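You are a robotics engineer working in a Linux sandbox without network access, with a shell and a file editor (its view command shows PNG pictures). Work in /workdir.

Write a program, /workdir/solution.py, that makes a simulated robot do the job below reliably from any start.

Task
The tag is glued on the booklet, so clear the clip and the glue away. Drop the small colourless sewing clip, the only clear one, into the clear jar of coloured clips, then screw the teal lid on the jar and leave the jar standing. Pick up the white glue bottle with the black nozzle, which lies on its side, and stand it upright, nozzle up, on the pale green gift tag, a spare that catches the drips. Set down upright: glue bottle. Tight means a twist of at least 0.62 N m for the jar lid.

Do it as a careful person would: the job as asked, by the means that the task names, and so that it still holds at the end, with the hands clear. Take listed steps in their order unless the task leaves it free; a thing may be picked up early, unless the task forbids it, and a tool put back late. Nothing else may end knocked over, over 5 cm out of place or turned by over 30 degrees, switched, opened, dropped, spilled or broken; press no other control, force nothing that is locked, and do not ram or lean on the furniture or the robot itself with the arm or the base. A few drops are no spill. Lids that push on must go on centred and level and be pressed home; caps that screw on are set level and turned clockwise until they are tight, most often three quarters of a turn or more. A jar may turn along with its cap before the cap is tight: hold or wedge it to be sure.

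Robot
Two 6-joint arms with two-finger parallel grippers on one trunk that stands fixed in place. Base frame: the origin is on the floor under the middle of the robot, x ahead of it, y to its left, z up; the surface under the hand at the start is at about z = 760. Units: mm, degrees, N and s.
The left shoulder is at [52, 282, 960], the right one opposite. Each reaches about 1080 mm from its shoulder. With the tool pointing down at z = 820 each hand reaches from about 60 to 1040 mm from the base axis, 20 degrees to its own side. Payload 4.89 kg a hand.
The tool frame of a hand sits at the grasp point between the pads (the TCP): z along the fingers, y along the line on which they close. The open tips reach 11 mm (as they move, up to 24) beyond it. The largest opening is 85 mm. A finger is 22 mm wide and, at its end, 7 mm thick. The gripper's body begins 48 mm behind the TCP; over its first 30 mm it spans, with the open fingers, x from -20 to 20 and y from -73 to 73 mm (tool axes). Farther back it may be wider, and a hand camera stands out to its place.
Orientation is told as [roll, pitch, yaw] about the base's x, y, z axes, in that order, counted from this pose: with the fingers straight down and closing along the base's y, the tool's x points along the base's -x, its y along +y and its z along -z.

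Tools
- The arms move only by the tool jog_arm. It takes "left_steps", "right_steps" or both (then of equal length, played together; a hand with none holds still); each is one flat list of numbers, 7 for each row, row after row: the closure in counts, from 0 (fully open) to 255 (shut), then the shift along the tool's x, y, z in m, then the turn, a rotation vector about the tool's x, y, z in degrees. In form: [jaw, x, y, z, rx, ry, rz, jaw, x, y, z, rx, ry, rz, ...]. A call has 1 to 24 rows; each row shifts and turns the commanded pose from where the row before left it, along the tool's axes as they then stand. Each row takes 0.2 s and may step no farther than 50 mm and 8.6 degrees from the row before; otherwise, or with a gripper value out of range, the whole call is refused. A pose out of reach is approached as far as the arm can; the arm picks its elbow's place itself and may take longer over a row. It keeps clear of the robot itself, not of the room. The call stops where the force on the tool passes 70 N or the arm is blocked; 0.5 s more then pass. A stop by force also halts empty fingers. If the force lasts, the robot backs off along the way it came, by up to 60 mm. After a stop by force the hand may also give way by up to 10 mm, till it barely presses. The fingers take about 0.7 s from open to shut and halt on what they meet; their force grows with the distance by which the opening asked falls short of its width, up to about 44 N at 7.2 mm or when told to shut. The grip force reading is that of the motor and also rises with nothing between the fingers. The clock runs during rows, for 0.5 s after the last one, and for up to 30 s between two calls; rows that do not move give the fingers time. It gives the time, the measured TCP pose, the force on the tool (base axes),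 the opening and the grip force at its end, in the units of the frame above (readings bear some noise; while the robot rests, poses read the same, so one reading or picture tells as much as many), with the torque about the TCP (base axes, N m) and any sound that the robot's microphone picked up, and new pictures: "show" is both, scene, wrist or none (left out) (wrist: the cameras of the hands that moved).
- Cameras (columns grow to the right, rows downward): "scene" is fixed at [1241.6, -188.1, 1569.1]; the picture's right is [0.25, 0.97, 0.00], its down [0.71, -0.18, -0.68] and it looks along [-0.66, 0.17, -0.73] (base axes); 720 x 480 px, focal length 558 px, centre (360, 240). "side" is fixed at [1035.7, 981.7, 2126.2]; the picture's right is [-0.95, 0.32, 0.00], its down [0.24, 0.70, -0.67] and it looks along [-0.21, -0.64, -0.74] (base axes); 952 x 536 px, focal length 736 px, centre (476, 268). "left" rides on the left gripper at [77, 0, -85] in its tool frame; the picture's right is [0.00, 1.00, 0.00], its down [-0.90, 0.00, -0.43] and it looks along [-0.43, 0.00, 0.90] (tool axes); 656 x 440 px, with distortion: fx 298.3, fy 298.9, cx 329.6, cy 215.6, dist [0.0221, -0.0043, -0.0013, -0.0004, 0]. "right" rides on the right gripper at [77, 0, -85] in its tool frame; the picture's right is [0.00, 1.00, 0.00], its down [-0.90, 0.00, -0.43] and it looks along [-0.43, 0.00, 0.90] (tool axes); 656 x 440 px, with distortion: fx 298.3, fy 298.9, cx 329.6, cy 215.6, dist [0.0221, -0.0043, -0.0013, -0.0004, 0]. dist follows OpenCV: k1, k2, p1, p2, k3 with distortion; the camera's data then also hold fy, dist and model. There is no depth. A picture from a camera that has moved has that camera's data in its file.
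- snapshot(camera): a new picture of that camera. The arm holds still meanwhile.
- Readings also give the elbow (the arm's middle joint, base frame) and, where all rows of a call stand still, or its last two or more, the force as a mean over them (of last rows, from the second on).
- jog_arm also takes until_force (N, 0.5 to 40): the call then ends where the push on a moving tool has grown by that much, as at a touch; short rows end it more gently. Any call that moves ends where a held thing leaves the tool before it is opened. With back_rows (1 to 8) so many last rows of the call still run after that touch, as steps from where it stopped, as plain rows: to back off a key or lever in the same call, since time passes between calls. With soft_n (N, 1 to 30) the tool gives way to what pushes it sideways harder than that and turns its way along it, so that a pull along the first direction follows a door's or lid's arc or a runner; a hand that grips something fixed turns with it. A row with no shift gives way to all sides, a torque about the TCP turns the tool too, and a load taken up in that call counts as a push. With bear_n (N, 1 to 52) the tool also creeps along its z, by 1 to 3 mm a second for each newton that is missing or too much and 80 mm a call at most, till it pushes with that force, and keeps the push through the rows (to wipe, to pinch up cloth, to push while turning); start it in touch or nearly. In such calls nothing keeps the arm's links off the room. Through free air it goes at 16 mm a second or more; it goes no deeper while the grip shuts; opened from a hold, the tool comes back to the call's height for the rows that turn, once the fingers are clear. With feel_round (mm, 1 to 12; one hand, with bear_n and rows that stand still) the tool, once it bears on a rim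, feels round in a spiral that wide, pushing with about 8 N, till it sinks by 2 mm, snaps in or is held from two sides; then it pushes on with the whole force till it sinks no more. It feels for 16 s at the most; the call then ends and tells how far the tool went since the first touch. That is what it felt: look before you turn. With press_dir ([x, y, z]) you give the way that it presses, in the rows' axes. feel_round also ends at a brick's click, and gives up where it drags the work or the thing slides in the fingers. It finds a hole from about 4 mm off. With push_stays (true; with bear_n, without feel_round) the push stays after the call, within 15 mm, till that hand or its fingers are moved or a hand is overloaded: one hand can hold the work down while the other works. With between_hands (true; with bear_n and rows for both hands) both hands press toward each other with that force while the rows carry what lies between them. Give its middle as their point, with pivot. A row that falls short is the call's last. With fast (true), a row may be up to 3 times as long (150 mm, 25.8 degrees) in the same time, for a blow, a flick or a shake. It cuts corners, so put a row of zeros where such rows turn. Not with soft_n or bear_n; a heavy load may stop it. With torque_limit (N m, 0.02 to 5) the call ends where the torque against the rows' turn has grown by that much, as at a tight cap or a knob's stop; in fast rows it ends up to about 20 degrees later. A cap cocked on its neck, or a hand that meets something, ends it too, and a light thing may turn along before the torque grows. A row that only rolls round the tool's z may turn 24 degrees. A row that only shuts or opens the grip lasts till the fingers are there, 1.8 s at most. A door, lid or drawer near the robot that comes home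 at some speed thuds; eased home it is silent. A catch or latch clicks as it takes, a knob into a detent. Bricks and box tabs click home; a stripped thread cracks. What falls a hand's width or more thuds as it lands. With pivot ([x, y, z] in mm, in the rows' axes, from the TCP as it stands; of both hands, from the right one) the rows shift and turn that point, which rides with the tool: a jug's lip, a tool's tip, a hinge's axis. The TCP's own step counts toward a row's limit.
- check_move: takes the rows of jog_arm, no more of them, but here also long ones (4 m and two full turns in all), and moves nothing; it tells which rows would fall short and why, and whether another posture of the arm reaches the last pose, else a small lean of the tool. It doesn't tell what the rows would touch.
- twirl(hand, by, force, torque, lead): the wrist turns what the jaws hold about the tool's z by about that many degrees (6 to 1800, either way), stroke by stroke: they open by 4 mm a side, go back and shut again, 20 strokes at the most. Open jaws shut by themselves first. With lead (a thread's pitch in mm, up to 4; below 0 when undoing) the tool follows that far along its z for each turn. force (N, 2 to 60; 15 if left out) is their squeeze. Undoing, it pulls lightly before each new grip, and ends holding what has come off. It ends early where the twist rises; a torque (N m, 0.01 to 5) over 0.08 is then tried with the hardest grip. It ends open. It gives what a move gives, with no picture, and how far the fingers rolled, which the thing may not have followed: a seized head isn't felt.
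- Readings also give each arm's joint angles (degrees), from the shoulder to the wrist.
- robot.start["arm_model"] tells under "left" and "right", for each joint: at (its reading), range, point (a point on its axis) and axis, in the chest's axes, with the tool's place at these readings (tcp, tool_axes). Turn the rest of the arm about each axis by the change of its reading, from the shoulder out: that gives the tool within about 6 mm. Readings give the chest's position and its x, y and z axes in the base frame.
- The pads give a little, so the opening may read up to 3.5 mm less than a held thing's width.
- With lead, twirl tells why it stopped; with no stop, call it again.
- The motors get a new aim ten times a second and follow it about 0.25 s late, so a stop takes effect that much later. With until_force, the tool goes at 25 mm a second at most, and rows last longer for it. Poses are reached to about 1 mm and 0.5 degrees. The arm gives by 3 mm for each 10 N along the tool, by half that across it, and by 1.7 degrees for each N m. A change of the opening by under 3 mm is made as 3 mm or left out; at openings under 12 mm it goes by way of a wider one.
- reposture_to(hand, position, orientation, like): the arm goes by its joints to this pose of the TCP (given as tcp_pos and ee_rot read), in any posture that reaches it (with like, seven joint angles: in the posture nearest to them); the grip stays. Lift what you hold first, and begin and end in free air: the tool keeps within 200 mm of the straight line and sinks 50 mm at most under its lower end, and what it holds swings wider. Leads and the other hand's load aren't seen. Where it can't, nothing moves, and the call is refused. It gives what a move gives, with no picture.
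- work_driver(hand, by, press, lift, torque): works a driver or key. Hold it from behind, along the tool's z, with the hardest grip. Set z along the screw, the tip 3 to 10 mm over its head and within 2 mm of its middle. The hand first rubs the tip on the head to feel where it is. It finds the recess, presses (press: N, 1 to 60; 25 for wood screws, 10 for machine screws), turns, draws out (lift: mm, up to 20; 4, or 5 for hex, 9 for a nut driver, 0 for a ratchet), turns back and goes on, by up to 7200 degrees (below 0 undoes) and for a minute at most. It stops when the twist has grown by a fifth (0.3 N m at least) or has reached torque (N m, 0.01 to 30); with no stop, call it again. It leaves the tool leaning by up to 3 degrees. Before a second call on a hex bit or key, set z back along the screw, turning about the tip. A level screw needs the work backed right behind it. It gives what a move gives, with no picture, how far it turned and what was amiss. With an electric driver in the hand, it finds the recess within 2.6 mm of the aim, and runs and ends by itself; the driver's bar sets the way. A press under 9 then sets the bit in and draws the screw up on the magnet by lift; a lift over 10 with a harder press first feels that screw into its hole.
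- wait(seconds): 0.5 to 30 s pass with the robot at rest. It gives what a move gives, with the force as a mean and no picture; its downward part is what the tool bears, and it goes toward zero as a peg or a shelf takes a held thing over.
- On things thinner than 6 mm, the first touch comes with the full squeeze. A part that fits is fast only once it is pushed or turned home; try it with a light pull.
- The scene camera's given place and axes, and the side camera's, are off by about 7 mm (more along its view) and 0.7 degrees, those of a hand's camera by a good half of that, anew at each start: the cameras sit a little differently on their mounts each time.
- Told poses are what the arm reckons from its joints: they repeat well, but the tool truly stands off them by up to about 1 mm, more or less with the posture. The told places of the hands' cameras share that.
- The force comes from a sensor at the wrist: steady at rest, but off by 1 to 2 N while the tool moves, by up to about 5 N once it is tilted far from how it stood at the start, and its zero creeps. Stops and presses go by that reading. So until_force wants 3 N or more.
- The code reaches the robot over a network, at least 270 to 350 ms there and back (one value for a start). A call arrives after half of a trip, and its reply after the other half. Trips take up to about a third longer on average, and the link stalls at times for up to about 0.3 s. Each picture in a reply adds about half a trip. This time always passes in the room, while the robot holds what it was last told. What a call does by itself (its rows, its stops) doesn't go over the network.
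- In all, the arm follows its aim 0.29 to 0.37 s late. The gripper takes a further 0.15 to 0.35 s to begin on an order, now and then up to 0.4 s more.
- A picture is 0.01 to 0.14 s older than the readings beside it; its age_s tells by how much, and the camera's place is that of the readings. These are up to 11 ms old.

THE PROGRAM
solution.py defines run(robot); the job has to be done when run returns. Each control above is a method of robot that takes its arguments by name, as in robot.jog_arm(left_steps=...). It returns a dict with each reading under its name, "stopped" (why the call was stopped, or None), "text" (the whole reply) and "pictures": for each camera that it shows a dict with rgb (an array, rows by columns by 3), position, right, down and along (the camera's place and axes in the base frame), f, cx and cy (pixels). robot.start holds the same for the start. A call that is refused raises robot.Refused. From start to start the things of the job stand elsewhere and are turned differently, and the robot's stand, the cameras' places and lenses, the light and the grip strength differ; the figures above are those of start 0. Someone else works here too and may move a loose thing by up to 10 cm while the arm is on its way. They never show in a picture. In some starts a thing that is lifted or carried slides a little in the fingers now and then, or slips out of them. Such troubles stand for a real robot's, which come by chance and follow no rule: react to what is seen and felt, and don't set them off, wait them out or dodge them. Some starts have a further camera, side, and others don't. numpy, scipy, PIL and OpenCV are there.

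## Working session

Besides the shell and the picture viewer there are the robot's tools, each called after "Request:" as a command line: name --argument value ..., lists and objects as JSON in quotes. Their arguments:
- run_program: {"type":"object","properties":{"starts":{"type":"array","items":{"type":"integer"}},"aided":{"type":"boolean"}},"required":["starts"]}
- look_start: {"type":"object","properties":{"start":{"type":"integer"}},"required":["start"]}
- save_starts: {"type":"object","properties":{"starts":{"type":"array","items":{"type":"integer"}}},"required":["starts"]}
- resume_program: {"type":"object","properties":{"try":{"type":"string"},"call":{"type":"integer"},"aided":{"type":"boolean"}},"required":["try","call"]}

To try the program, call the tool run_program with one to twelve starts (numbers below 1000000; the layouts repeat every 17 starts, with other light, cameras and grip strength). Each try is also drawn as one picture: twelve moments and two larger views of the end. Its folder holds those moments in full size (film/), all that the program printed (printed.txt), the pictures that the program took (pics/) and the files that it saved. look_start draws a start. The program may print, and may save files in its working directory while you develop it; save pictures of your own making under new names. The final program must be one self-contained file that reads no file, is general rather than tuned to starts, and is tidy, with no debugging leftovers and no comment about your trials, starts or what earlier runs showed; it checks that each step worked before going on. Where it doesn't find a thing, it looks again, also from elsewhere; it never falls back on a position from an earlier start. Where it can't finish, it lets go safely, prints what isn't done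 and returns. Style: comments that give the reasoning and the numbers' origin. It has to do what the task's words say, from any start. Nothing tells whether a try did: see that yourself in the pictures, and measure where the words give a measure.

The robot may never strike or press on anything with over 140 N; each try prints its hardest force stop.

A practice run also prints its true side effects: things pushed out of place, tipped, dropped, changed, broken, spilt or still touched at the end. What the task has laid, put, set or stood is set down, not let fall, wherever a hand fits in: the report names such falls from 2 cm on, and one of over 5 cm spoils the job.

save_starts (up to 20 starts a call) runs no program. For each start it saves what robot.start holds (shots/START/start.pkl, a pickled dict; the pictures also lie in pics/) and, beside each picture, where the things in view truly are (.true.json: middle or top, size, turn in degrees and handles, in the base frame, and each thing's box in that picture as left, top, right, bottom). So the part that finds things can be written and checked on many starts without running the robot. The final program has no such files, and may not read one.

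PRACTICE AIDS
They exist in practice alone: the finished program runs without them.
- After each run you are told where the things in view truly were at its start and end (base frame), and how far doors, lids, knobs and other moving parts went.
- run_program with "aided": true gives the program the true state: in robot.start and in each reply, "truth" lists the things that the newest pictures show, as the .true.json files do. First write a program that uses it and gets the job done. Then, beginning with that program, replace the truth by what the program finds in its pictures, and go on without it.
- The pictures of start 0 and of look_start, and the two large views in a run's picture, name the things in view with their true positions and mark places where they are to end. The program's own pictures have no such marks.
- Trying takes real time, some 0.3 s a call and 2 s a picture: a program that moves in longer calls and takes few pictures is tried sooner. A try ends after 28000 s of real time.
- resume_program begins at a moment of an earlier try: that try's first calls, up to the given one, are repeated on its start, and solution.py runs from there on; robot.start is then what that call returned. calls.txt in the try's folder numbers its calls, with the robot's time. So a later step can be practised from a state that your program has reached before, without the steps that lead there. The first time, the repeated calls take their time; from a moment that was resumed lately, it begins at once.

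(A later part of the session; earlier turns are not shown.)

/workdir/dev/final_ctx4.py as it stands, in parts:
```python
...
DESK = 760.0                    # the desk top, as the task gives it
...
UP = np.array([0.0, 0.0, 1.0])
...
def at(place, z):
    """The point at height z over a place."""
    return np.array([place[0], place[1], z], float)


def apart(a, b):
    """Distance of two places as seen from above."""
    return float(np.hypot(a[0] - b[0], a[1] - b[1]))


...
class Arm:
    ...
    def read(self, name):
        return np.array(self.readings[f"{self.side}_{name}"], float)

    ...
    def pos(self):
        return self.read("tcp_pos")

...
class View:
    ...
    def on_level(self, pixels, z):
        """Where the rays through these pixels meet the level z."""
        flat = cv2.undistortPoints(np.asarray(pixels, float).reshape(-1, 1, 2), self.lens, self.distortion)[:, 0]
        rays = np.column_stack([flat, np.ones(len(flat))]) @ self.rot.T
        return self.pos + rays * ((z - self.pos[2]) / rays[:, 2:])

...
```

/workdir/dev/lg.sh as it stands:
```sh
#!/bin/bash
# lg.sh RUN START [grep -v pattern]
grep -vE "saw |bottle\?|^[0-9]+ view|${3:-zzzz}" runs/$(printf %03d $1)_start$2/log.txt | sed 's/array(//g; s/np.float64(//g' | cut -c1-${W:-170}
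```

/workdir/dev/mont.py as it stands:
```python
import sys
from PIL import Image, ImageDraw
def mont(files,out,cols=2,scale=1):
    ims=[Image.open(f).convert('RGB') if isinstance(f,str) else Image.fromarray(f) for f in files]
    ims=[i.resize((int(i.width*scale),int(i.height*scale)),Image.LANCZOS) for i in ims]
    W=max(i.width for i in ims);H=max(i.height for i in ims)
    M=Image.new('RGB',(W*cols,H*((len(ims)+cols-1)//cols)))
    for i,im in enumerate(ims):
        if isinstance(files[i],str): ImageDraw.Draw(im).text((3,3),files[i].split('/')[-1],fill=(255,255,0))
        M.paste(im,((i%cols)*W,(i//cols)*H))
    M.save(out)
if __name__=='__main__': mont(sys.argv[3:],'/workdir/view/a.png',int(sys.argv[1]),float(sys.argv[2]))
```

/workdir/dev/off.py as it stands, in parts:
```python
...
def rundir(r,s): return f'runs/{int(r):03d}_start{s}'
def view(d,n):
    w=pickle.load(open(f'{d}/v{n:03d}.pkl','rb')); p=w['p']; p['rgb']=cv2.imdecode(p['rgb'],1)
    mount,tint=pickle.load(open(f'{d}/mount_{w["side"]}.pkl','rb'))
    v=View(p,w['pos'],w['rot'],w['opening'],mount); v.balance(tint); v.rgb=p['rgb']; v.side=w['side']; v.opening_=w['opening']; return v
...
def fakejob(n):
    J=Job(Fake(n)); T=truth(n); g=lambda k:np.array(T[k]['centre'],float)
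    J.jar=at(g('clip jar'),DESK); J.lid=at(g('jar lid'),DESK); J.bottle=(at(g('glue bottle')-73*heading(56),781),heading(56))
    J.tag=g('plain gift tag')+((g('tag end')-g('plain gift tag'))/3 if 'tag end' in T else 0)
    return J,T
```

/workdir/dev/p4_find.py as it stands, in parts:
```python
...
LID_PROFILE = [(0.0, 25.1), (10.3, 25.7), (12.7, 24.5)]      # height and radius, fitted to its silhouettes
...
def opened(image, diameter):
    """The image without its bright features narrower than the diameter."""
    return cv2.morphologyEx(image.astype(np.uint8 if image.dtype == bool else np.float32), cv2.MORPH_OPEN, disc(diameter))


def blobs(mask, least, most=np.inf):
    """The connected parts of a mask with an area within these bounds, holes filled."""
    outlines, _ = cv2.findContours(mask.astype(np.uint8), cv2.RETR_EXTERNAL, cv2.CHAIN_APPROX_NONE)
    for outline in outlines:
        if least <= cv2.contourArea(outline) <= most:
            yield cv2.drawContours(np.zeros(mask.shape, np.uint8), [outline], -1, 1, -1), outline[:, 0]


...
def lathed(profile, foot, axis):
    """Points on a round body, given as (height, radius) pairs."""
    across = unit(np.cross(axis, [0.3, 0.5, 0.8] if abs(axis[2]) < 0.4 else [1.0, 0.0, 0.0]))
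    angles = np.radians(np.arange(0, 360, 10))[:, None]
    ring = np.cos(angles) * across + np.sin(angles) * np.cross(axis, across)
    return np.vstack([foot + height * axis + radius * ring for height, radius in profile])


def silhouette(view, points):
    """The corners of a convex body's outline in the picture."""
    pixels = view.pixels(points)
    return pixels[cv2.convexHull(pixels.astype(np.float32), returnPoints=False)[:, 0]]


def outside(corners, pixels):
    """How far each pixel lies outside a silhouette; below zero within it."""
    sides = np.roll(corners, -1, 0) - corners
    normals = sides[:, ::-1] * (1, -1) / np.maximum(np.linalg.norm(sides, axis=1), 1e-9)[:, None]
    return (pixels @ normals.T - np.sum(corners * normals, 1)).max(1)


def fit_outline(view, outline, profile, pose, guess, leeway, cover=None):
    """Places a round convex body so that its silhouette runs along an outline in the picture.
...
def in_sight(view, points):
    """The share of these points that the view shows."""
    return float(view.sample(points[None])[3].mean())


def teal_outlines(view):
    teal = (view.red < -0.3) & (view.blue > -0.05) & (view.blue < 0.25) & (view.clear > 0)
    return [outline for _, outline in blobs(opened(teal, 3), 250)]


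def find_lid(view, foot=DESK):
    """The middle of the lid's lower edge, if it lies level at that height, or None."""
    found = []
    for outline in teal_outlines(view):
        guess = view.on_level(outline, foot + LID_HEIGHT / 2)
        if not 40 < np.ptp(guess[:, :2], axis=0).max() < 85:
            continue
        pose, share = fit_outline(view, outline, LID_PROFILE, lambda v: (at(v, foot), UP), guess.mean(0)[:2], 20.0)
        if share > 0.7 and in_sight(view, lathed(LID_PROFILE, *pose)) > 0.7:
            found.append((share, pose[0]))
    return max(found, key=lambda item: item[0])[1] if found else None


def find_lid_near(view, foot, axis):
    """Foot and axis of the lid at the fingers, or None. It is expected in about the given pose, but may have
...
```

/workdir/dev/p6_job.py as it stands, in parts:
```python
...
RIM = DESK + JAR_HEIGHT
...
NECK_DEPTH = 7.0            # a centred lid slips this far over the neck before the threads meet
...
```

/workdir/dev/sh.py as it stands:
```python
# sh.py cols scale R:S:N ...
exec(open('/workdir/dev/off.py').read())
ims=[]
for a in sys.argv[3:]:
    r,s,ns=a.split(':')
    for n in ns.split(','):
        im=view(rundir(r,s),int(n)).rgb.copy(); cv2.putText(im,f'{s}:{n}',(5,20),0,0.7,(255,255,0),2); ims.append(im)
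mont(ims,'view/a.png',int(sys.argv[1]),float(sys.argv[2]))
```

Request:
run_program --starts '[29,31,32,33]'

```text
start 29: the program ran to its end; ended at 631 s after 315 calls; force stops 0; side effects: none; picture: runs/023_start29/film.png
truly, at the start (base frame, mm): sewing clip middle [871.0, 45.0, 765.0], turned -96.0 degrees; clip jar middle [750.0, 30.0, 793.0], turned -90.0 degrees; glue bottle middle [951.0, 14.0, 782.0], turned 146.0 degrees; plain gift tag middle [589.0, -91.0, 760.0], turned -4.0 degrees; tag end middle [587.0, -118.0, 760.0], turned to 0.0 degrees (shut 0.0, open 80.0); jar lid middle [750.0, 160.0, 766.0], turned -90.0 degrees; clip jaw middle [749.0, 26.0, 789.0], turned to -0.0 degrees (shut 0.0, open 32.0); sewing clip middle [752.0, 28.0, 789.0], turned -90.0 degrees; clip jaw middle [752.0, 22.0, 779.0], turned to -0.0 degrees (shut 0.0, open 32.0); sewing clip middle [750.0, 38.0, 779.0], turned 0.0 degrees
truly, at the end (base frame, mm): sewing clip middle [731.0, 26.0, 777.0], turned -173.0 degrees; clip jar middle [747.0, 30.0, 793.0], turned -87.0 degrees; glue bottle middle [951.0, 14.0, 782.0], turned 146.0 degrees; plain gift tag middle [589.0, -91.0, 760.0], turned -4.0 degrees; tag end middle [587.0, -118.0, 760.0], turned to 0.0 degrees (shut 0.0, open 80.0); jar lid middle [752.0, 157.0, 766.0], turned -86.0 degrees
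truly, parts that move: tag end turns from 0 (shut) to 80 (open) degrees: 0 at the start, 0 to 0 on the way, 0 at the end; clip jaw turns from 0 (shut) to 32 (open) degrees: -0 at the start, -0 to -0 on the way, -0 at the end; clip jaw turns from 0 (shut) to 32 (open) degrees: -0 at the start, -0 to -0 on the way, -0 at the end; clip jaw turns from 0 (shut) to 32 (open) degrees: -0 at the start, -0 to -0 on the way, -0 at the end; clip jaw turns from 0 (shut) to 32 (open) degrees: -0 at the start, -0 to -0 on the way, -0 at the end; clip jaw turns from 0 (shut) to 32 (open) degrees: -0 at the start, -0 to -0 on the way, -0 at the end; clip jaw turns from 0 (shut) to 32 (open) degrees: -0 at the start, -0 to -0 on the way, -0 at the end; clip jaw turns from 0 (shut) to 32 (open) degrees: -0 at the start, -0 to -0 on the way, -0 at the end
Could not screw the lid on the jar: the left arm was stopped: practice drop.
Could not screw the lid on the jar: the lid has slid too far in the fingers.
Could not screw the lid on the jar: the lid has slid too far in the fingers.
Could not screw the lid on the jar: the lid has slid too far in the fingers.
Could not screw the lid on the jar: the lid has slid too far in the fingers.
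Could not screw the lid on the jar: the lid has slid too far in the fingers.
Not done: screw the lid on the jar; stand the glue bottle on the green tag.

start 31: the program ran to its end; ended at 727 s after 410 calls; force stops 0; side effects: none; picture: runs/023_start31/film.png
truly, at the start (base frame, mm): sewing clip middle [873.0, 229.0, 765.0], turned -128.0 degrees; clip jar middle [750.0, 30.0, 793.0], turned -90.0 degrees; glue bottle middle [951.0, 14.0, 782.0], turned 146.0 degrees; plain gift tag middle [593.0, -83.0, 760.0], turned 137.0 degrees; tag end middle [612.0, -63.0, 760.0], turned to 0.0 degrees (shut 0.0, open 80.0); jar lid middle [750.0, 160.0, 766.0], turned -90.0 degrees; clip jaw middle [749.0, 26.0, 789.0], turned to -0.0 degrees (shut 0.0, open 32.0); sewing clip middle [752.0, 28.0, 789.0], turned -90.0 degrees; clip jaw middle [752.0, 22.0, 779.0], turned to -0.0 degrees (shut 0.0, open 32.0); sewing clip middle [750.0, 25.0, 779.0], turned 0.0 degrees
truly, at the end (base frame, mm): sewing clip middle [761.0, 23.0, 778.0], turned -143.0 degrees; clip jar middle [751.0, 32.0, 793.0], turned -87.0 degrees; glue bottle middle [951.0, 14.0, 782.0], turned 146.0 degrees; plain gift tag middle [593.0, -83.0, 760.0], turned 137.0 degrees; jar lid middle [750.0, 160.0, 766.0], turned -90.0 degrees; tag end middle [612.0, -63.0, 760.0], turned to 0.0 degrees (shut 0.0, open 80.0)
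truly, parts that move: tag end turns from 0 (shut) to 80 (open) degrees: 0 at the start, 0 to 0 on the way, 0 at the end; clip jaw turns from 0 (shut) to 32 (open) degrees: -0 at the start, -0 to -0 on the way, -0 at the end; clip jaw turns from 0 (shut) to 32 (open) degrees: -0 at the start, -0 to -0 on the way, -0 at the end; clip jaw turns from 0 (shut) to 32 (open) degrees: -0 at the start, -0 to -0 on the way, -0 at the end; clip jaw turns from 0 (shut) to 32 (open) degrees: -0 at the start, -0 to -0 on the way, -0 at the end; clip jaw turns from 0 (shut) to 32 (open) degrees: -0 at the start, -0 to -0 on the way, -0 at the end; clip jaw turns from 0 (shut) to 32 (open) degrees: -0 at the start, -0 to -0 on the way, -0 at the end; tin lid turns from 0 (shut) to 115 (open) degrees: -0 at the start, -0 to -0 on the way, -0 at the end
Could not screw the lid on the jar: the lid's place could not be confirmed.
Could not screw the lid on the jar: the lid's place could not be confirmed.
Could not screw the lid on the jar: the lid's place could not be confirmed.
Could not screw the lid on the jar: the lid's place could not be confirmed.
Could not screw the lid on the jar: the lid's place could not be confirmed.
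Could not screw the lid on the jar: the lid's place could not be confirmed.
Not done: screw the lid on the jar; stand the glue bottle on the green tag.

start 32: the program ran to its end; ended at 1309 s after 764 calls; force stops 0; side effects: none; picture: runs/023_start32/film.png
truly, at the start (base frame, mm): sewing clip middle [920.0, 171.0, 765.0], turned -110.0 degrees; clip jar middle [800.0, 30.0, 793.0], turned -90.0 degrees; glue bottle middle [1001.0, 14.0, 782.0], turned 146.0 degrees; plain gift tag middle [731.0, -302.0, 760.0], turned 51.0 degrees; tag end middle [752.0, -319.0, 760.0], turned to 0.0 degrees (shut 0.0, open 80.0); clip jaw middle [799.0, 26.0, 789.0], turned to -0.0 degrees (shut 0.0, open 32.0); clip jaw middle [802.0, 22.0, 779.0], turned to -0.0 degrees (shut 0.0, open 32.0); sewing clip middle [800.0, 25.0, 779.0], turned 0.0 degrees; clip jaw middle [787.0, 28.0, 769.0], turned to -0.0 degrees (shut 0.0, open 32.0); clip jaw middle [802.0, 35.0, 779.0], turned to -0.0 degrees (shut 0.0, open 32.0)
truly, at the end (base frame, mm): sewing clip middle [787.0, 22.0, 777.0], turned -169.0 degrees; clip jar middle [802.0, 29.0, 793.0], turned -90.0 degrees; glue bottle middle [1001.0, 14.0, 782.0], turned 146.0 degrees; plain gift tag middle [731.0, -302.0, 760.0], turned 51.0 degrees; tag end middle [752.0, -319.0, 760.0], turned to 0.0 degrees (shut 0.0, open 80.0)
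truly, parts that move: tag end turns from 0 (shut) to 80 (open) degrees: 0 at the start, 0 to 0 on the way, 0 at the end; clip jaw turns from 0 (shut) to 32 (open) degrees: -0 at the start, -0 to -0 on the way, -0 at the end; clip jaw turns from 0 (shut) to 32 (open) degrees: -0 at the start, -0 to -0 on the way, -0 at the end; clip jaw turns from 0 (shut) to 32 (open) degrees: -0 at the start, -0 to -0 on the way, -0 at the end; clip jaw turns from 0 (shut) to 32 (open) degrees: -0 at the start, -0 to -0 on the way, -0 at the end; clip jaw turns from 0 (shut) to 32 (open) degrees: -0 at the start, -0 to -0 on the way, -0 at the end; clip jaw turns from 0 (shut) to 32 (open) degrees: 2 at the start, 2 to 2 on the way, 2 at the end; tin lid turns from 0 (shut) to 115 (open) degrees: -0 at the start, -0 to -0 on the way, -0 at the end
Could not screw the lid on the jar: the lid has slid too far in the fingers.
Could not screw the lid on the jar: the lid does not find the jar's neck.
Could not screw the lid on the jar: the lid does not find the jar's neck.
Could not screw the lid on the jar: the lid does not find the jar's neck.
Could not screw the lid on the jar: the lid does not find the jar's neck.
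Could not screw the lid on the jar: the lid does not find the jar's neck.
Not done: screw the lid on the jar; stand the glue bottle on the green tag.

start 33: the program ran to its end; ended at 1252 s after 779 calls; force stops 0; side effects: none; picture: runs/023_start33/film.png
truly, at the start (base frame, mm): sewing clip middle [850.0, 24.0, 765.0], turned -112.0 degrees; clip jar middle [750.0, 30.0, 793.0], turned -90.0 degrees; glue bottle middle [951.0, 14.0, 782.0], turned 146.0 degrees; plain gift tag middle [657.0, -307.0, 760.0], turned -39.0 degrees; jar lid middle [750.0, 160.0, 766.0], turned -90.0 degrees; clip jaw middle [749.0, 26.0, 789.0], turned to -0.0 degrees (shut 0.0, open 32.0); sewing clip middle [752.0, 28.0, 789.0], turned -90.0 degrees; sewing clip middle [750.0, 38.0, 779.0], turned 0.0 degrees; sewing clip middle [750.0, 25.0, 779.0], turned 0.0 degrees; clip jaw middle [737.0, 28.0, 769.0], turned to -0.0 degrees (shut 0.0, open 32.0); sewing clip middle [739.0, 30.0, 769.0], turned -90.0 degrees; tag end middle [640.0, -328.0, 760.0], turned to 0.0 degrees (shut 0.0, open 80.0); clip jaw middle [752.0, 22.0, 779.0], turned to -0.0 degrees (shut 0.0, open 32.0); clip jaw middle [762.0, 28.0, 769.0], turned to -0.0 degrees (shut 0.0, open 32.0); sewing clip middle [764.0, 30.0, 769.0], turned -90.0 degrees
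truly, at the end (base frame, mm): sewing clip middle [735.0, 23.0, 776.0], turned -150.0 degrees; clip jar middle [750.0, 30.0, 793.0], turned -85.0 degrees; glue bottle middle [951.0, 14.0, 782.0], turned 146.0 degrees; plain gift tag middle [657.0, -307.0, 760.0], turned -39.0 degrees; tag end middle [640.0, -328.0, 760.0], turned to 0.0 degrees (shut 0.0, open 80.0); jar lid middle [749.0, 151.0, 766.0], turned 95.0 degrees
truly, parts that move: clip jaw turns from 0 (shut) to 32 (open) degrees: -0 at the start, -0 to -0 on the way, -0 at the end; clip jaw turns from 0 (shut) to 32 (open) degrees: -0 at the start, -0 to -0 on the way, -0 at the end; tag end turns from 0 (shut) to 80 (open) degrees: 0 at the start, 0 to 0 on the way, 0 at the end; clip jaw turns from 0 (shut) to 32 (open) degrees: -0 at the start, -0 to -0 on the way, -0 at the end; clip jaw turns from 0 (shut) to 32 (open) degrees: -0 at the start, -0 to -0 on the way, -0 at the end; clip jaw turns from 0 (shut) to 32 (open) degrees: -0 at the start, -0 to -0 on the way, -0 at the end; clip jaw turns from 0 (shut) to 32 (open) degrees: -0 at the start, -0 to -0 on the way, -0 at the end; clip jaw turns from 0 (shut) to 32 (open) degrees: 2 at the start, 2 to 2 on the way, 2 at the end
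Could not drop the clear clip into the jar: the fingers shut to 0 mm, which is not the clip.
Could not screw the lid on the jar: the left arm was stopped: practice drop.
Could not screw the lid on the jar: the lid does not find the jar's neck.
Could not screw the lid on the jar: the lid does not find the jar's neck.
Could not screw the lid on the jar: the lid does not find the jar's neck.
Could not screw the lid on the jar: the lid does not find the jar's neck.
Could not screw the lid on the jar: the lid does not find the jar's neck.
Not done: screw the lid on the jar; stand the glue bottle on the green tag.
```

```bash
cd /workdir; echo 29; dev/lg.sh 23 29 | sed -n '/ plan /,$p' | head -32 | cut -c1-130; echo 31; dev/lg.sh 23 31 | sed -n '/ plan /,$p' | head -12| cut -c1-130; grep -m12 -A1 "view" runs/023_start31/log.txt >/dev/null; echo 33;  dev/lg.sh 23 33 | sed -n '/INJ/,$p' | head -52| cut -c1-130
```

```text
29
111 plan right 110.0 -28.0
127 jar_in 0.123 [749.4, 30.8, 760.0] [749.6, 30.0, 760.0]
133 jar_in 0.075 [749.0, 33.0, 760.0] [749.4, 30.8, 760.0]
139 grasp jar 56.8 [751.4, 25.6, 788.5]
146 jar_in 0.109 [749.6, 30.4, 760.0] [749.0, 33.0, 760.0]
155 over lid [750.45, 159.88, 760.0] [749.74, 160.53, 760.0]
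163 grasp lid 51.3 [750.4, 160.2, 784.1]
168 INJECTED lid [749.8, 160.2, 873.8] 0.0
168 TROUBLE the left arm was stopped: practice drop
185 miss [1.7, -2.0, -1.7] [0.4, 0.1, 0.2]
190 plan right 110.0 -28.0
206 jar_in 0.122 [749.0, 31.0, 760.0] [749.4, 30.4, 760.0]
213 jar_in 0.077 [748.2, 33.2, 760.0] [749.0, 31.0, 760.0]
218 grasp jar 56.8 [751.4, 25.9, 789.0]
226 jar_in 0.105 [750.0, 30.8, 760.0] [748.2, 33.2, 760.0]
234 over lid [750.6, 159.08, 760.0] [750.08, 160.45, 760.0]
243 grasp lid 50.7 [750.9, 158.8, 784.3]
248 near [1.93, -6.84, -5.84] 0.876
248 lid in hand [-7.07, -0.53, 29.87] [0.77, 0.0, -0.64]
248 TROUBLE the lid has slid too far in the fingers
279 plan right 110.0 -28.0
295 jar_in 0.121 [749.0, 31.6, 760.0] [749.0, 30.6, 760.0]
301 jar_in 0.081 [748.2, 33.6, 760.0] [749.0, 31.6, 760.0]
307 grasp jar 56.8 [750.7, 25.9, 789.1]
314 jar_in 0.109 [749.4, 30.2, 760.0] [748.2, 33.6, 760.0]
322 over lid [750.84, 159.23, 760.0] [750.28, 159.85, 760.0]
330 grasp lid 50.7 [751.1, 158.8, 783.6]
336 near [2.07, -7.57, -5.49] 0.858
336 lid in hand [-7.78, -0.69, 29.54] [0.77, 0.0, -0.64]
336 TROUBLE the lid has slid too far in the fingers
367 plan right 110.0 -28.0
382 jar_in 0.119 [748.6, 31.0, 760.0] [748.8, 30.6, 760.0]
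31
107 plan right 110.0 -28.0
122 jar_in 0.118 [749.85, 30.86, 760.0] [750.05, 29.46, 760.0]
128 jar_in 0.087 [749.65, 31.86, 760.0] [749.85, 30.86, 760.0]
133 grasp jar 56.8 [751.9, 25.0, 789.0]
140 jar_in 0.109 [750.05, 30.46, 760.0] [749.65, 31.86, 760.0]
148 over lid None [750.43, 158.92, 760.0]
160 over lid None [749.7, 159.86, 760.0]
172 over lid None [750.15, 159.93, 760.0]
185 over lid None [750.26, 159.61, 760.0]
192 TROUBLE the lid's place could not be confirmed
210 plan right 110.0 -28.0
225 jar_in 0.12 [750.05, 31.26, 760.0] [750.25, 29.86, 760.0]
33
189 INJECTED lid [749.9, 29.9, 872.1] 0.0
189 TROUBLE the left arm was stopped: practice drop
209 miss [0.49, 1.88, 2.42] [-0.1, 0.1, -0.0]
210 plan right 110.0 -28.0
225 jar_in 0.125 [749.29, 30.78, 760.0] [749.09, 30.38, 760.0]
231 jar_in 0.096 [748.89, 32.38, 760.0] [749.29, 30.78, 760.0]
236 grasp jar 56.7 [751.6, 24.4, 788.9]
243 jar_in 0.11 [749.29, 30.78, 760.0] [748.89, 32.38, 760.0]
252 over lid [746.69, 149.24, 760.0] [746.38, 152.56, 760.0]
260 grasp lid 50.8 [746.5, 148.6, 784.0]
265 near [-0.0, -0.24, -0.55] 0.99
265 lid in hand [-0.22, -0.08, 24.55] [0.0, -0.0, -1.0]
269 lid touch [-0.17, 0.5, 2.36] [0.1, -0.4, 0.3]
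272    press [2.19, -2.61, -0.61] [-0.8, 3.4, 13.0] [0.08, 0.15, -0.04]
273    press [2.55, -3.13, -0.6] [0.7, 0.5, 12.0] [0.12, -0.14, 0.0]
274    press [2.26, -3.08, -0.7] [0.3, 1.5, 11.8] [-0.11, 0.07, 0.03]
276    press [2.65, -3.38, -0.6] [1.6, 0.3, 11.2] [0.22, -0.01, -0.02]
277    press [3.01, -3.75, -0.6] [1.3, -0.6, 11.4] [0.22, -0.1, -0.01]
278    press [3.16, -3.92, -0.5] [2.3, -1.0, 10.7] [0.16, -0.14, -0.03]
280    press [3.21, -3.98, -0.6] [2.2, -1.5, 13.3] [0.27, -0.09, -0.04]
281    press [3.45, -3.88, -0.4] [1.9, -1.4, 13.3] [0.27, -0.16, -0.03]
282    press [3.44, -3.72, -0.5] [2.6, -0.9, 10.3] [0.16, -0.14, -0.03]
284    press [3.6, -3.77, -0.5] [2.5, -1.8, 13.8] [0.32, -0.13, -0.04]
285    press [3.76, -3.72, -0.4] [3.1, -1.0, 10.6] [0.18, -0.09, -0.06]
286    press [3.78, -3.56, -0.4] [2.8, -1.6, 10.6] [0.25, -0.14, -0.05]
287    press [3.75, -3.41, -0.4] [2.1, -0.9, 13.3] [0.21, -0.11, -0.04]
289    press [3.8, -3.21, -0.4] [3.2, -1.6, 10.9] [0.26, -0.04, -0.04]
290    press [3.78, -3.27, -0.4] [3.5, 0.5, 10.5] [0.29, -0.16, -0.05]
292    press [2.33, -2.44, -0.64] [1.6, -0.2, 11.7] [0.07, -0.11, 0.0]
294 caught False [753.5, 30.3, 854.8] [-0.4, -0.3, 0.1]
298 near [-0.05, -0.44, -0.78] 0.995
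298 lid in hand [-0.39, -0.2, 24.78] [0.01, 0.0, -1.0]
302 lid touch [0.42, 0.66, 1.43] [-0.4, -0.1, 0.9]
305    press [2.15, -2.54, -1.32] [-0.8, 2.3, 10.2] [-0.18, 0.06, -0.01]
306    press [1.65, -2.55, -1.43] [-0.8, 0.9, 13.2] [0.02, 0.26, -0.06]
308    press [2.01, -2.82, -1.34] [-1.5, 1.4, 10.1] [-0.05, 0.04, 0.0]
309    press [2.16, -2.45, -1.34] [-1.1, 0.5, 10.5] [-0.1, 0.02, 0.01]
310    press [2.34, -2.26, -1.34] [1.0, -0.2, 10.3] [0.34, -0.02, -0.01]
311    press [2.86, -2.95, -1.13] [-0.1, 0.1, 11.8] [0.22, -0.13, 0.02]
313    press [3.02, -3.31, -1.13] [1.1, -0.3, 10.9] [0.26, -0.1, 0.0]
314    press [3.17, -2.94, -1.13] [2.3, -2.4, 11.6] [0.15, -0.08, -0.05]
315    press [3.16, -2.87, -1.13] [2.8, -1.5, 11.7] [0.23, -0.17, -0.06]
316    press [3.49, -3.2, -1.13] [2.7, -1.6, 11.1] [0.26, -0.12, -0.03]
318    press [3.35, -3.21, -1.03] [3.0, -1.4, 11.4] [0.25, -0.14, -0.06]
319    press [3.46, -3.14, -1.13] [2.0, -1.4, 13.0] [0.24, -0.22, -0.06]
320    press [3.42, -3.09, -1.03] [2.8, -1.4, 11.8] [0.23, -0.14, -0.05]
322    press [3.41, -2.91, -1.03] [2.7, -1.2, 11.4] [0.17, -0.18, -0.06]
323    press [3.29, -2.91, -0.93] [2.5, -2.0, 13.6] [0.37, -0.12, -0.05]
325    press [2.34, -2.34, -0.98] [1.1, -0.8, 12.0] [0.02, -0.23, 0.0]
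327 caught False [751.2, 29.8, 854.1] [0.1, -0.6, -0.1]
331 near [0.07, -0.8, -1.05] 1.0
331 lid in hand [-0.77, -0.21, 25.05] [0.02, 0.0, -1.0]
```

```bash
cd /workdir; f(){ awk -v pat="$3" '/ view /{n=$3} $0~pat{print n; exit}' runs/0$1_start$2/log.txt; }; a=$(f 23 29 "lid in hand"); b=$(f 23 31 "over lid"); c=$(f 23 33 "lid in hand"); e=$(f 23 32 "lid in hand"); echo $a $b $c $e; python3 dev/sh.py 3 0.8 23:29:$a 23:31:$b 23:33:$((c-1)),$c 23:32:$((e-1)),$e; dev/lg.sh 23 32 | sed -n '/ plan /,$p' | grep -v press | head -32 | cut -c1-130
```

```text
23 17 25 18
108 plan right 110.0 -28.0
124 jar_in 0.122 [800.07, 30.72, 760.0] [800.07, 29.72, 760.0]
129 jar_in 0.082 [799.87, 31.32, 760.0] [800.07, 30.72, 760.0]
134 grasp jar 56.8 [802.1, 24.3, 789.3]
140 jar_in 0.115 [800.27, 29.92, 760.0] [799.87, 31.32, 760.0]
148 over lid [800.07, 159.94, 760.0] [800.3, 159.6, 760.0]
156 grasp lid 51.2 [800.4, 160.2, 784.4]
161 near [1.81, -7.98, -10.99] 0.953
161 lid in hand [-8.14, -1.02, 34.97] [0.39, 0.0, -0.92]
161 TROUBLE the lid has slid too far in the fingers
168 INJECTED lid [800.3, 104.4, 874.8] 0.0
188 miss [2.21, 1.7, -1.41] [-0.0, -0.3, 0.1]
189 plan right 105.0 -33.0
204 jar_in 0.122 [800.07, 30.32, 760.0] [800.47, 29.52, 760.0]
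210 jar_in 0.083 [800.07, 31.32, 760.0] [800.07, 30.32, 760.0]
215 grasp jar 55.9 [801.7, 24.3, 789.2]
221 jar_in 0.111 [800.67, 29.72, 760.0] [800.07, 31.32, 760.0]
230 over lid [798.81, 137.48, 760.0] [799.4, 138.9, 760.0]
238 grasp lid 51.7 [799.6, 137.1, 784.0]
243 near [-0.14, -2.36, -3.16] 0.949
243 lid in hand [-2.22, -0.75, 27.18] [0.04, 0.0, -1.0]
248 lid touch [-0.1, -0.22, -1.19] [0.5, -0.7, 1.1]
274 caught False [803.7, 29.1, 854.4] [0.4, -0.7, -0.1]
279 near [-0.26, -1.73, -1.32] 0.946
279 lid in hand [-1.6, -0.7, 25.32] [0.05, -0.0, -1.0]
283 lid touch [0.56, -0.04, -0.26] [0.8, -0.5, 0.7]
310 caught False [802.2, 28.6, 853.8] [0.2, -0.5, -0.4]
314 near [-0.22, -2.15, -1.73] 0.941
314 lid in hand [-2.01, -0.77, 25.74] [0.05, -0.0, -1.0]
319 lid touch [0.07, 0.14, -1.35] [0.4, -0.2, 1.3]
346 caught False [798.8, 28.8, 853.0] [0.2, -0.9, -0.1]
350 near [-0.19, -1.62, -0.65] 0.938
```

View /workdir/view/a.png

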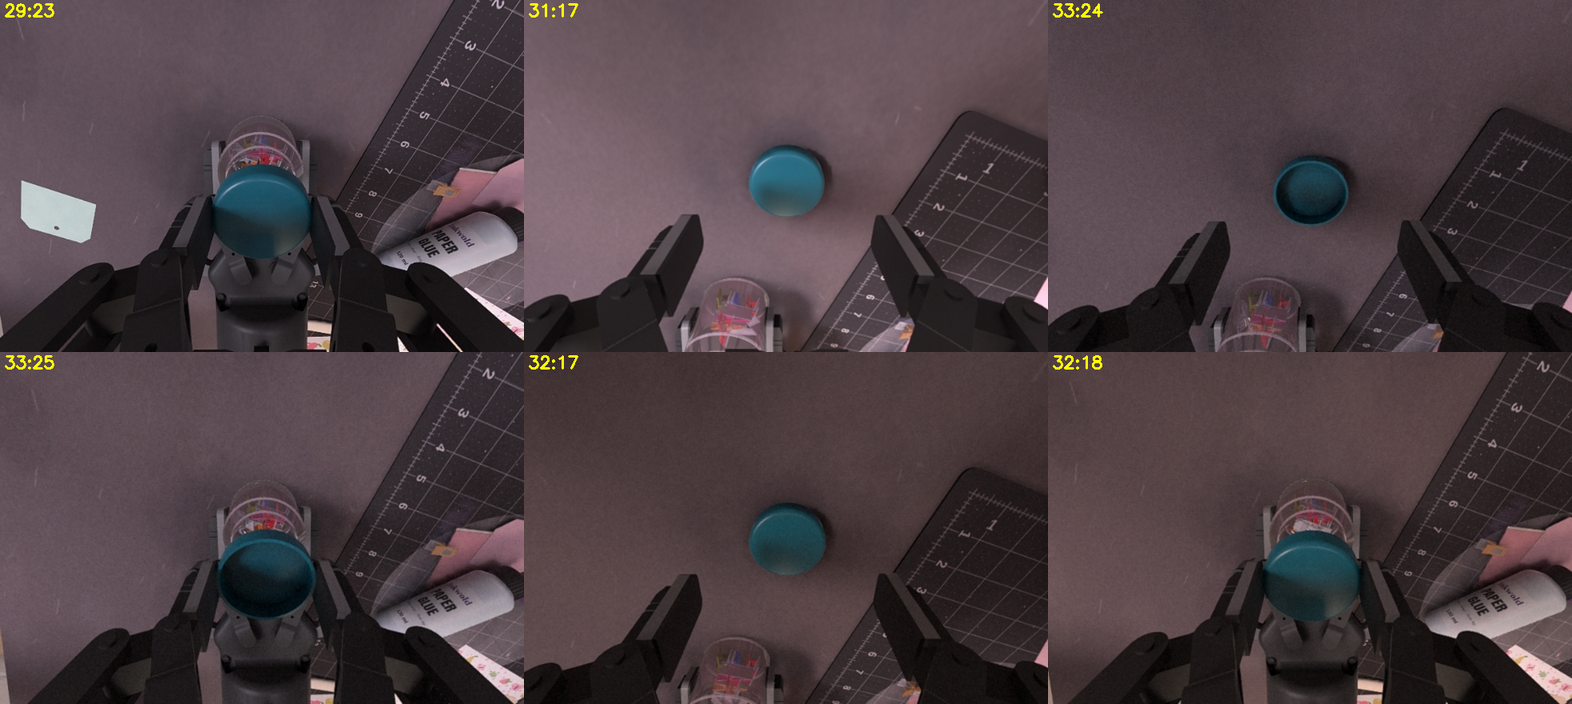

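```bash
cd /workdir; cat > dev/t35.py <<'E'
exec(open('/workdir/dev/off.py').read())
ims=[]
for s,n in ((29,23),(31,17),(32,18),(33,25)):
    v=view(rundir(23,s),n); c=(slice(150,360),slice(230,430))
    f=lambda a,lo,hi: cv2.applyColorMap(np.clip((a[c]-lo)/(hi-lo)*255,0,255).astype(np.uint8),cv2.COLORMAP_TURBO)[...,::-1]
    m=((v.red < -0.3) & (v.blue > -0.05) & (v.blue < 0.25) & (v.clear > 0))
    ims+=[v.rgb[c],f(v.red,-1,0.1),f(v.blue,-0.25,0.25),np.dstack([m[c].astype(np.uint8)*255]*3)]
    print(s,[(r,round(float(v.red[r,325]),2),round(float(v.blue[r,325]),2)) for r in range(190,330,12)])
mont([np.ascontiguousarray(i) for i in ims],'view/a.png',8,1.0)
E
python3 dev/t35.py
```

```text
29 [(190, 0.56, 0.15), (202, 0.53, -0.0), (214, -1.13, 0.11), (226, -0.9, 0.1), (238, -1.2, 0.11), (250, -1.13, 0.1), (262, -0.96, 0.1), (274, -0.69, 0.05), (286, -0.48, -0.0), (298, -0.75, 0.05), (310, -0.76, 0.07), (322, -0.6, 0.05)]
31 [(190, -1.05, 0.11), (202, -1.1, 0.1), (214, -1.11, 0.1), (226, -1.0, 0.09), (238, -0.78, 0.05), (250, -0.51, -0.02), (262, -0.37, -0.06), (274, 0.01, -0.01), (286, 0.02, -0.02), (298, 0.01, -0.01), (310, 0.02, -0.01), (322, 0.0, -0.01)]
32 [(190, 0.13, 0.07), (202, 0.54, 0.23), (214, -0.06, 0.03), (226, -1.06, 0.11), (238, -1.19, 0.11), (250, -1.19, 0.11), (262, -1.09, 0.08), (274, -0.93, 0.11), (286, -0.7, 0.06), (298, -0.44, -0.01), (310, -0.66, 0.05), (322, -0.75, 0.06)]
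33 [(190, 0.01, 0.03), (202, 0.32, 0.17), (214, 0.11, -0.12), (226, -0.96, 0.1), (238, -1.06, 0.11), (250, -0.93, 0.08), (262, -1.06, 0.13), (274, -0.77, 0.11), (286, -0.51, 0.05), (298, -0.74, 0.1), (310, -1.07, 0.19), (322, -1.24, 0.19)]
```

View /workdir/view/a.png

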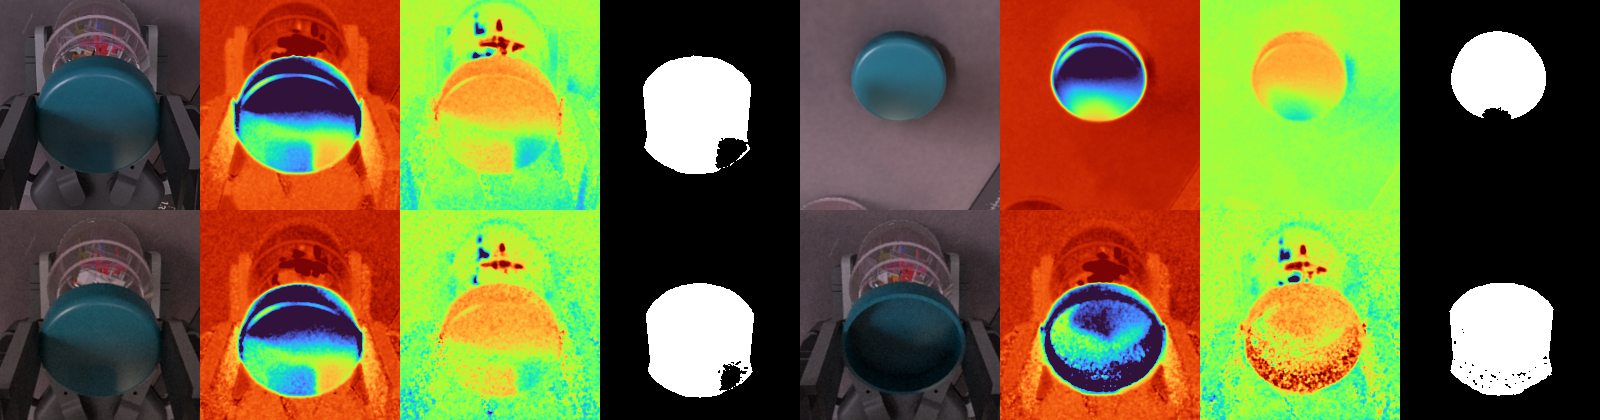

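```bash
cd /workdir; python3 - <<'E'
s=open('dev/p4_find.py').read()
old=s[s.index("def teal_outlines(view):"):s.index("def find_lid(view")]
new='''def teal_outlines(view):
    """Outlines of the teal things, less the notches where a lamp's reflection dulls the colour."""
    teal = (view.red < -0.3) & (view.blue > -0.05 + np.minimum(view.red + 0.3, 0)) & (view.blue < 0.25) & (view.clear > 0)
    outlines = [outline for _, outline in blobs(opened(teal, 3), 250)]
    return [outline[outside(cv2.convexHull(outline)[:, 0], outline) > -1.5] for outline in outlines]


'''
s=s.replace(old,new)
open('dev/p4_find.py','w').write(s)
E
cat > dev/t36.py <<'E'
exec(open('/workdir/dev/off.py').read())
from multiprocessing import Pool
def one(d):
    out=[]; n=0; k=0
    for l in open(d+'/log.txt'):
        if ' view ' in l: n=int(l.split()[2])
        elif 'lid in hand' in l and k<3:
            k+=1; v=view(d,n); f=find_lid_near(v,v.hand_pos+24*v.hand_rot[:,2],-v.hand_rot[:,2])
            out.append('H%d %s %s'%(n,None if f is None else np.round(v.hand_rot.T@(f[0]-v.hand_pos),1),None if f is None else round(np.degrees(np.arcsin((v.hand_rot.T@f[1])[0])),1)))
        elif 'over lid' in l and k<2:
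            k+=0.5; v=view(d,n); f=find_lid(v); out.append('L%d %s'%(n,None if f is None else np.round(f[:2],1)))
    return d[5:],' | '.join(out)
ds=sum((sorted(glob.glob(f'runs/{int(r):03d}_start*')) for r in sys.argv[1:]),[])
with Pool(8) as P:
    for r in P.map(one,ds): print(*r)
E
python3 dev/t36.py 15 16 23
```

```text
015_start0 L18 [750. 160.] | H19 [-1.2  0.5 27. ] 1.4
015_start1 L18 [750.4 159.8] | H19 [-1.5  0.1 27.1] 0.6
015_start2 L17 [749.8 159.2] | H18 [-1.1  0.1 26.2] -0.4
016_start20 L18 [750.1 210.1] | H19 [-1.8  0.2 26.2] -0.5
016_start21 L17 [749.8 160.2] | H18 [-0.9  0.1 26.5] -0.1
016_start22 L17 [700.9 209.7] | H18 [-0.8  0.2 25.6] 0.5
016_start23 L17 [750.3 109.6] | H18 [-0.8  0.1 24.9] 0.5
016_start24 L17 [750.2 159.9] | H18 [-0.5 -0.  25.7] -0.3
016_start25 L17 [699.9 159.8] | H18 [-0.7  0.1 24.9] -0.4
016_start26 L18 [750.1 159.5] | H19 [-0.2 -0.  25.2] -0.4
016_start27 L17 [749.9 210.2] | H18 [-1.   0.1 26.5] -0.7
023_start29 L17 [750.4 159.9] | L22 [750.6 159.1] | H23 [-0.6  0.  25.7] 0.4 | H29 [-0.9  0.  24.8] 0.0
023_start31 L17 None | L19 None | L21 None | L23 None
023_start32 L17 [800.1 159.9] | H18 [-1.8 -0.3 27.3] 0.4 | L23 [798.8 137.5] | H24 [-1.8 -0.7 26.7] 1.8
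023_start33 L19 [750.2 159.8] | L24 [746.7 149.2] | H25 [-0.1 -0.1 24.4] -0.0 | H26 [-0.  -0.1 24.3] -0.2
```

```bash
cd /workdir; cat > dev/t37.py <<'E'
exec(open('/workdir/dev/off.py').read())
v=view(rundir(23,31),17)
for o in teal_outlines(v):
    g=v.on_level(o,DESK+6); print(len(o),np.ptp(g[:,:2],axis=0))
    pose,share=fit_outline(v,o,LID_PROFILE,lambda x:(at(x,DESK),UP),g.mean(0)[:2],20.0); print(pose,share,in_sight(v,lathed(LID_PROFILE,*pose)))
    print(np.percentile(outside(silhouette(v,lathed(LID_PROFILE,*pose)),o),[0,10,50,90,100]))
for r,s,n in ((17,31,None),(16,21,17),(16,22,17),(23,29,17),(23,32,17),(23,33,19),(23,33,24),(15,0,18),(15,1,18),(16,20,18),(16,23,17),(16,26,18)):
    if n is None: continue
    v=view(rundir(r,s),n)
    for o in teal_outlines(v):
        g=v.on_level(o,DESK+6)
        pose,share=fit_outline(v,o,LID_PROFILE,lambda x:(at(x,DESK),UP),g.mean(0)[:2],20.0); print(r,s,round(share,2),np.percentile(outside(silhouette(v,lathed(LID_PROFILE,*pose)),o),[0,10,50,90,100]),v.lens[0,0],v.pos[2])
E
python3 dev/t37.py; grep mount runs/023_start31/log.txt runs/017_start31/log.txt; grep "over lid" runs/017_start31/log.txt | head -2
```

```text
244 [50.64 52.65]
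(array([749.61, 159.57, 760.  ]), array([0., 0., 1.])) 0.6117216117216118 1.0
[-6.79 -3.81 -2.17 -1.1  -0.73]
16 21 0.96 [-2.81 -2.43 -1.86 -1.41 -0.93] 298.3 904.9933349865817
16 22 1.0 [-2.2  -1.72 -1.25 -0.8  -0.41] 298.3 910.4287184207413
23 29 0.97 [-2.51 -2.15 -1.59 -1.04 -0.72] 298.3 905.0775445589748
23 32 0.86 [-4.11 -2.94 -2.06 -1.36 -0.82] 298.3 903.8275862456832
23 33 0.97 [-2.69 -2.06 -1.43 -0.95 -0.62] 298.3 909.8979414848775
23 33 1.0 [-2.17 -1.49 -0.62  0.15  0.99] 298.3 910.4979414848775
15 0 1.0 [-2.38 -2.02 -1.47 -0.98 -0.56] 298.3 906.30388496317
15 1 1.0 [-2.94 -2.22 -1.71 -1.18 -0.82] 298.3 905.9077193873869
16 20 1.0 [-2.26 -1.87 -1.41 -0.97 -0.59] 298.3 917.7226543921819
16 23 1.0 [-2.38 -1.66 -1.14 -0.65 -0.38] 298.3 916.1399898266789
16 26 1.0 [-2.24 -1.72 -1.24 -0.77 -0.32] 298.3 904.0739764579096
runs/023_start31/log.txt:24 mount left [75.8, 0.31, -82.34, -19.98, -20.17, 88.28]
runs/023_start31/log.txt:57 mount right [74.43, -0.32, -86.48, -19.47, -19.86, 88.45]
runs/017_start31/log.txt:24 mount left [75.59, 0.31, -82.18, -19.96, -20.15, 88.31]
runs/017_start31/log.txt:55 mount right [74.26, -0.59, -85.78, -19.54, -19.83, 88.42]
232 over lid [746.76, 161.35, 760.0] [747.86, 160.52, 760.0]
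311 over lid [724.62, 121.37, 760.0] [725.08, 121.72, 760.0]
```

```bash
cd /workdir; sed -i 's/^LID_PROFILE = .*/LID_PROFILE = [(0.0, 24.8), (10.3, 25.4), (12.7, 24.2)]      # height and radius, fitted to its silhouettes/' dev/p4_find.py; cat > dev/t38.py <<'E'
exec(open('/workdir/dev/off.py').read())
from multiprocessing import Pool
def one(d):
    s=int(d.split('start')[1]); J,T=fakejob(s); out=[]; n=0; last=0
    for l in open(d+'/log.txt'):
        if ' view ' in l: last=int(l.split()[2])
        if 'grasp lid' in l: break
    good=[];wrong=[];other=[]
    for n in range(1,last+1):
        v=view(d,n)
        for o in teal_outlines(v):
            for foot in (DESK,RIM-NECK_DEPTH):
                g=v.on_level(o,foot+6)
                if not 40<np.ptp(g[:,:2],axis=0).max()<85: continue
                pose,share=fit_outline(v,o,LID_PROFILE,lambda x:(at(x,foot),UP),g.mean(0)[:2],20.0)
                if in_sight(v,lathed(LID_PROFILE,*pose))<=0.7: continue
                islid=apart(v.on_level(o,DESK+6).mean(0),J.lid)<25
                (good if islid and foot==DESK else wrong if islid else other).append((round(share,2),n))
    return d[5:],'good',sorted(good)[:3],'wrong',sorted(wrong)[-2:],'other',sorted(other)[-2:]
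ds=sum((sorted(glob.glob(f'runs/{int(r):03d}_start*')) for r in sys.argv[1:]),[])
with Pool(8) as P:
    for r in P.map(one,ds): print(*r)
E
python3 dev/t38.py 15 16 17 23; python3 dev/t36.py 16 23
```

```text
015_start0 good [(0.71, 16), (1.0, 1), (1.0, 2)] wrong [(0.28, 5), (0.4, 7)] other [(0.26, 2)]
015_start1 good [(0.72, 16), (1.0, 1), (1.0, 2)] wrong [(0.27, 4), (0.28, 5)] other [(0.28, 2)]
015_start2 good [(0.66, 15), (1.0, 1), (1.0, 2)] wrong [(0.32, 1), (0.49, 7)] other [(0.28, 2)]
016_start20 good [(0.85, 16), (0.97, 9), (0.98, 10)] wrong [(0.29, 4), (0.32, 1)] other []
016_start21 good [(0.7, 15), (0.93, 9), (0.97, 11)] wrong [(0.27, 1), (0.27, 13)] other [(0.23, 2), (0.41, 2)]
016_start22 good [(0.82, 15), (1.0, 1), (1.0, 3)] wrong [(0.29, 1), (0.33, 4)] other []
016_start23 good [(0.67, 15), (1.0, 1), (1.0, 2)] wrong [(0.3, 13), (0.32, 7)] other [(0.35, 7)]
016_start24 good [(0.75, 15), (1.0, 1), (1.0, 2)] wrong [(0.27, 5), (0.3, 1)] other [(0.26, 2), (0.38, 2)]
016_start25 good [(0.8, 15), (1.0, 1), (1.0, 3)] wrong [(0.28, 13), (0.31, 4)] other [(0.27, 2)]
016_start26 good [(0.72, 16), (1.0, 1), (1.0, 2)] wrong [(0.27, 4), (0.44, 7)] other [(0.24, 2)]
016_start27 good [(0.79, 15), (1.0, 1), (1.0, 2)] wrong [(0.29, 4), (0.33, 1)] other []
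017_start28 good [(0.7, 18), (0.97, 10), (0.99, 9)] wrong [(0.3, 7), (0.33, 1)] other [(0.27, 11), (0.31, 2)]
017_start29 good [(0.57, 18), (0.91, 12), (1.0, 1)] wrong [(0.28, 5), (0.34, 7)] other [(0.27, 2)]
017_start30 good [(0.72, 38), (0.98, 27), (1.0, 1)] wrong [(0.31, 23), (0.32, 1)] other [(0.4, 36), (0.4, 36)]
017_start31 good [(0.66, 22), (0.8, 14), (0.93, 18)] wrong [(0.28, 20), (0.29, 1)] other [(0.27, 15), (0.28, 11)]
017_start32 good [(0.65, 17), (0.95, 10), (0.98, 13)] wrong [(0.28, 15), (0.3, 5)] other []
017_start33 good [(0.68, 20), (1.0, 1), (1.0, 2)] wrong [(0.34, 1), (0.4, 7)] other [(0.25, 2), (0.42, 2)]
023_start29 good [(0.61, 15), (1.0, 1), (1.0, 2)] wrong [(0.3, 1), (0.38, 7)] other [(0.28, 2)]
023_start31 good [(0.68, 15), (0.69, 75), (0.7, 63)] wrong [(0.29, 5), (0.29, 25)] other [(0.22, 2)]
023_start32 good [(0.75, 15), (0.96, 9), (0.98, 11)] wrong [(0.31, 1), (0.32, 5)] other [(0.48, 13)]
023_start33 good [(0.64, 17), (1.0, 1), (1.0, 2)] wrong [(0.29, 5), (0.35, 7)] other [(0.24, 2), (0.47, 2)]
016_start20 L18 [750.  210.1] | H19 [-0.8  0.2 24.9] -0.6
016_start21 L17 [749.7 160.2] | H18 [-0.1  0.1 25.4] -0.2
016_start22 L17 [700.9 209.7] | H18 [ 0.   0.2 24.4] 0.4
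016_start23 L17 [750.3 109.6] | H18 [ 0.1  0.1 23.7] 0.4
016_start24 L17 [750.1 160. ] | H18 [ 0.4  0.  24.6] -0.4
016_start25 L17 [699.8 159.8] | H18 [ 0.2  0.1 23.7] -0.5
016_start26 L18 [750.  159.5] | H19 [ 0.7  0.  24.1] -0.6
016_start27 L17 [749.8 210.3] | H18 [-0.1  0.1 25.3] -0.8
023_start29 L17 [750.4 160. ] | L22 [750.6 159.2] | H23 [ 0.2  0.  24.6] 0.3 | H29 [-0.1  0.  23.7] -0.1
023_start31 L17 [749.6 160. ] | L19 [749.8 160.2] | L21 [749.6 160. ] | L23 [749.6 160.1]
023_start32 L17 [800.  160.2] | H18 [-0.9 -0.3 26.2] 0.2 | L23 [798.7 137.5] | H24 [-1.  -0.7 25.6] 1.7
023_start33 L19 [750.2 159.9] | L24 [746.6 149.3] | H25 [ 0.8 -0.1 23.3] -0.1 | H26 [ 0.8 -0.1 23.1] -0.3
```

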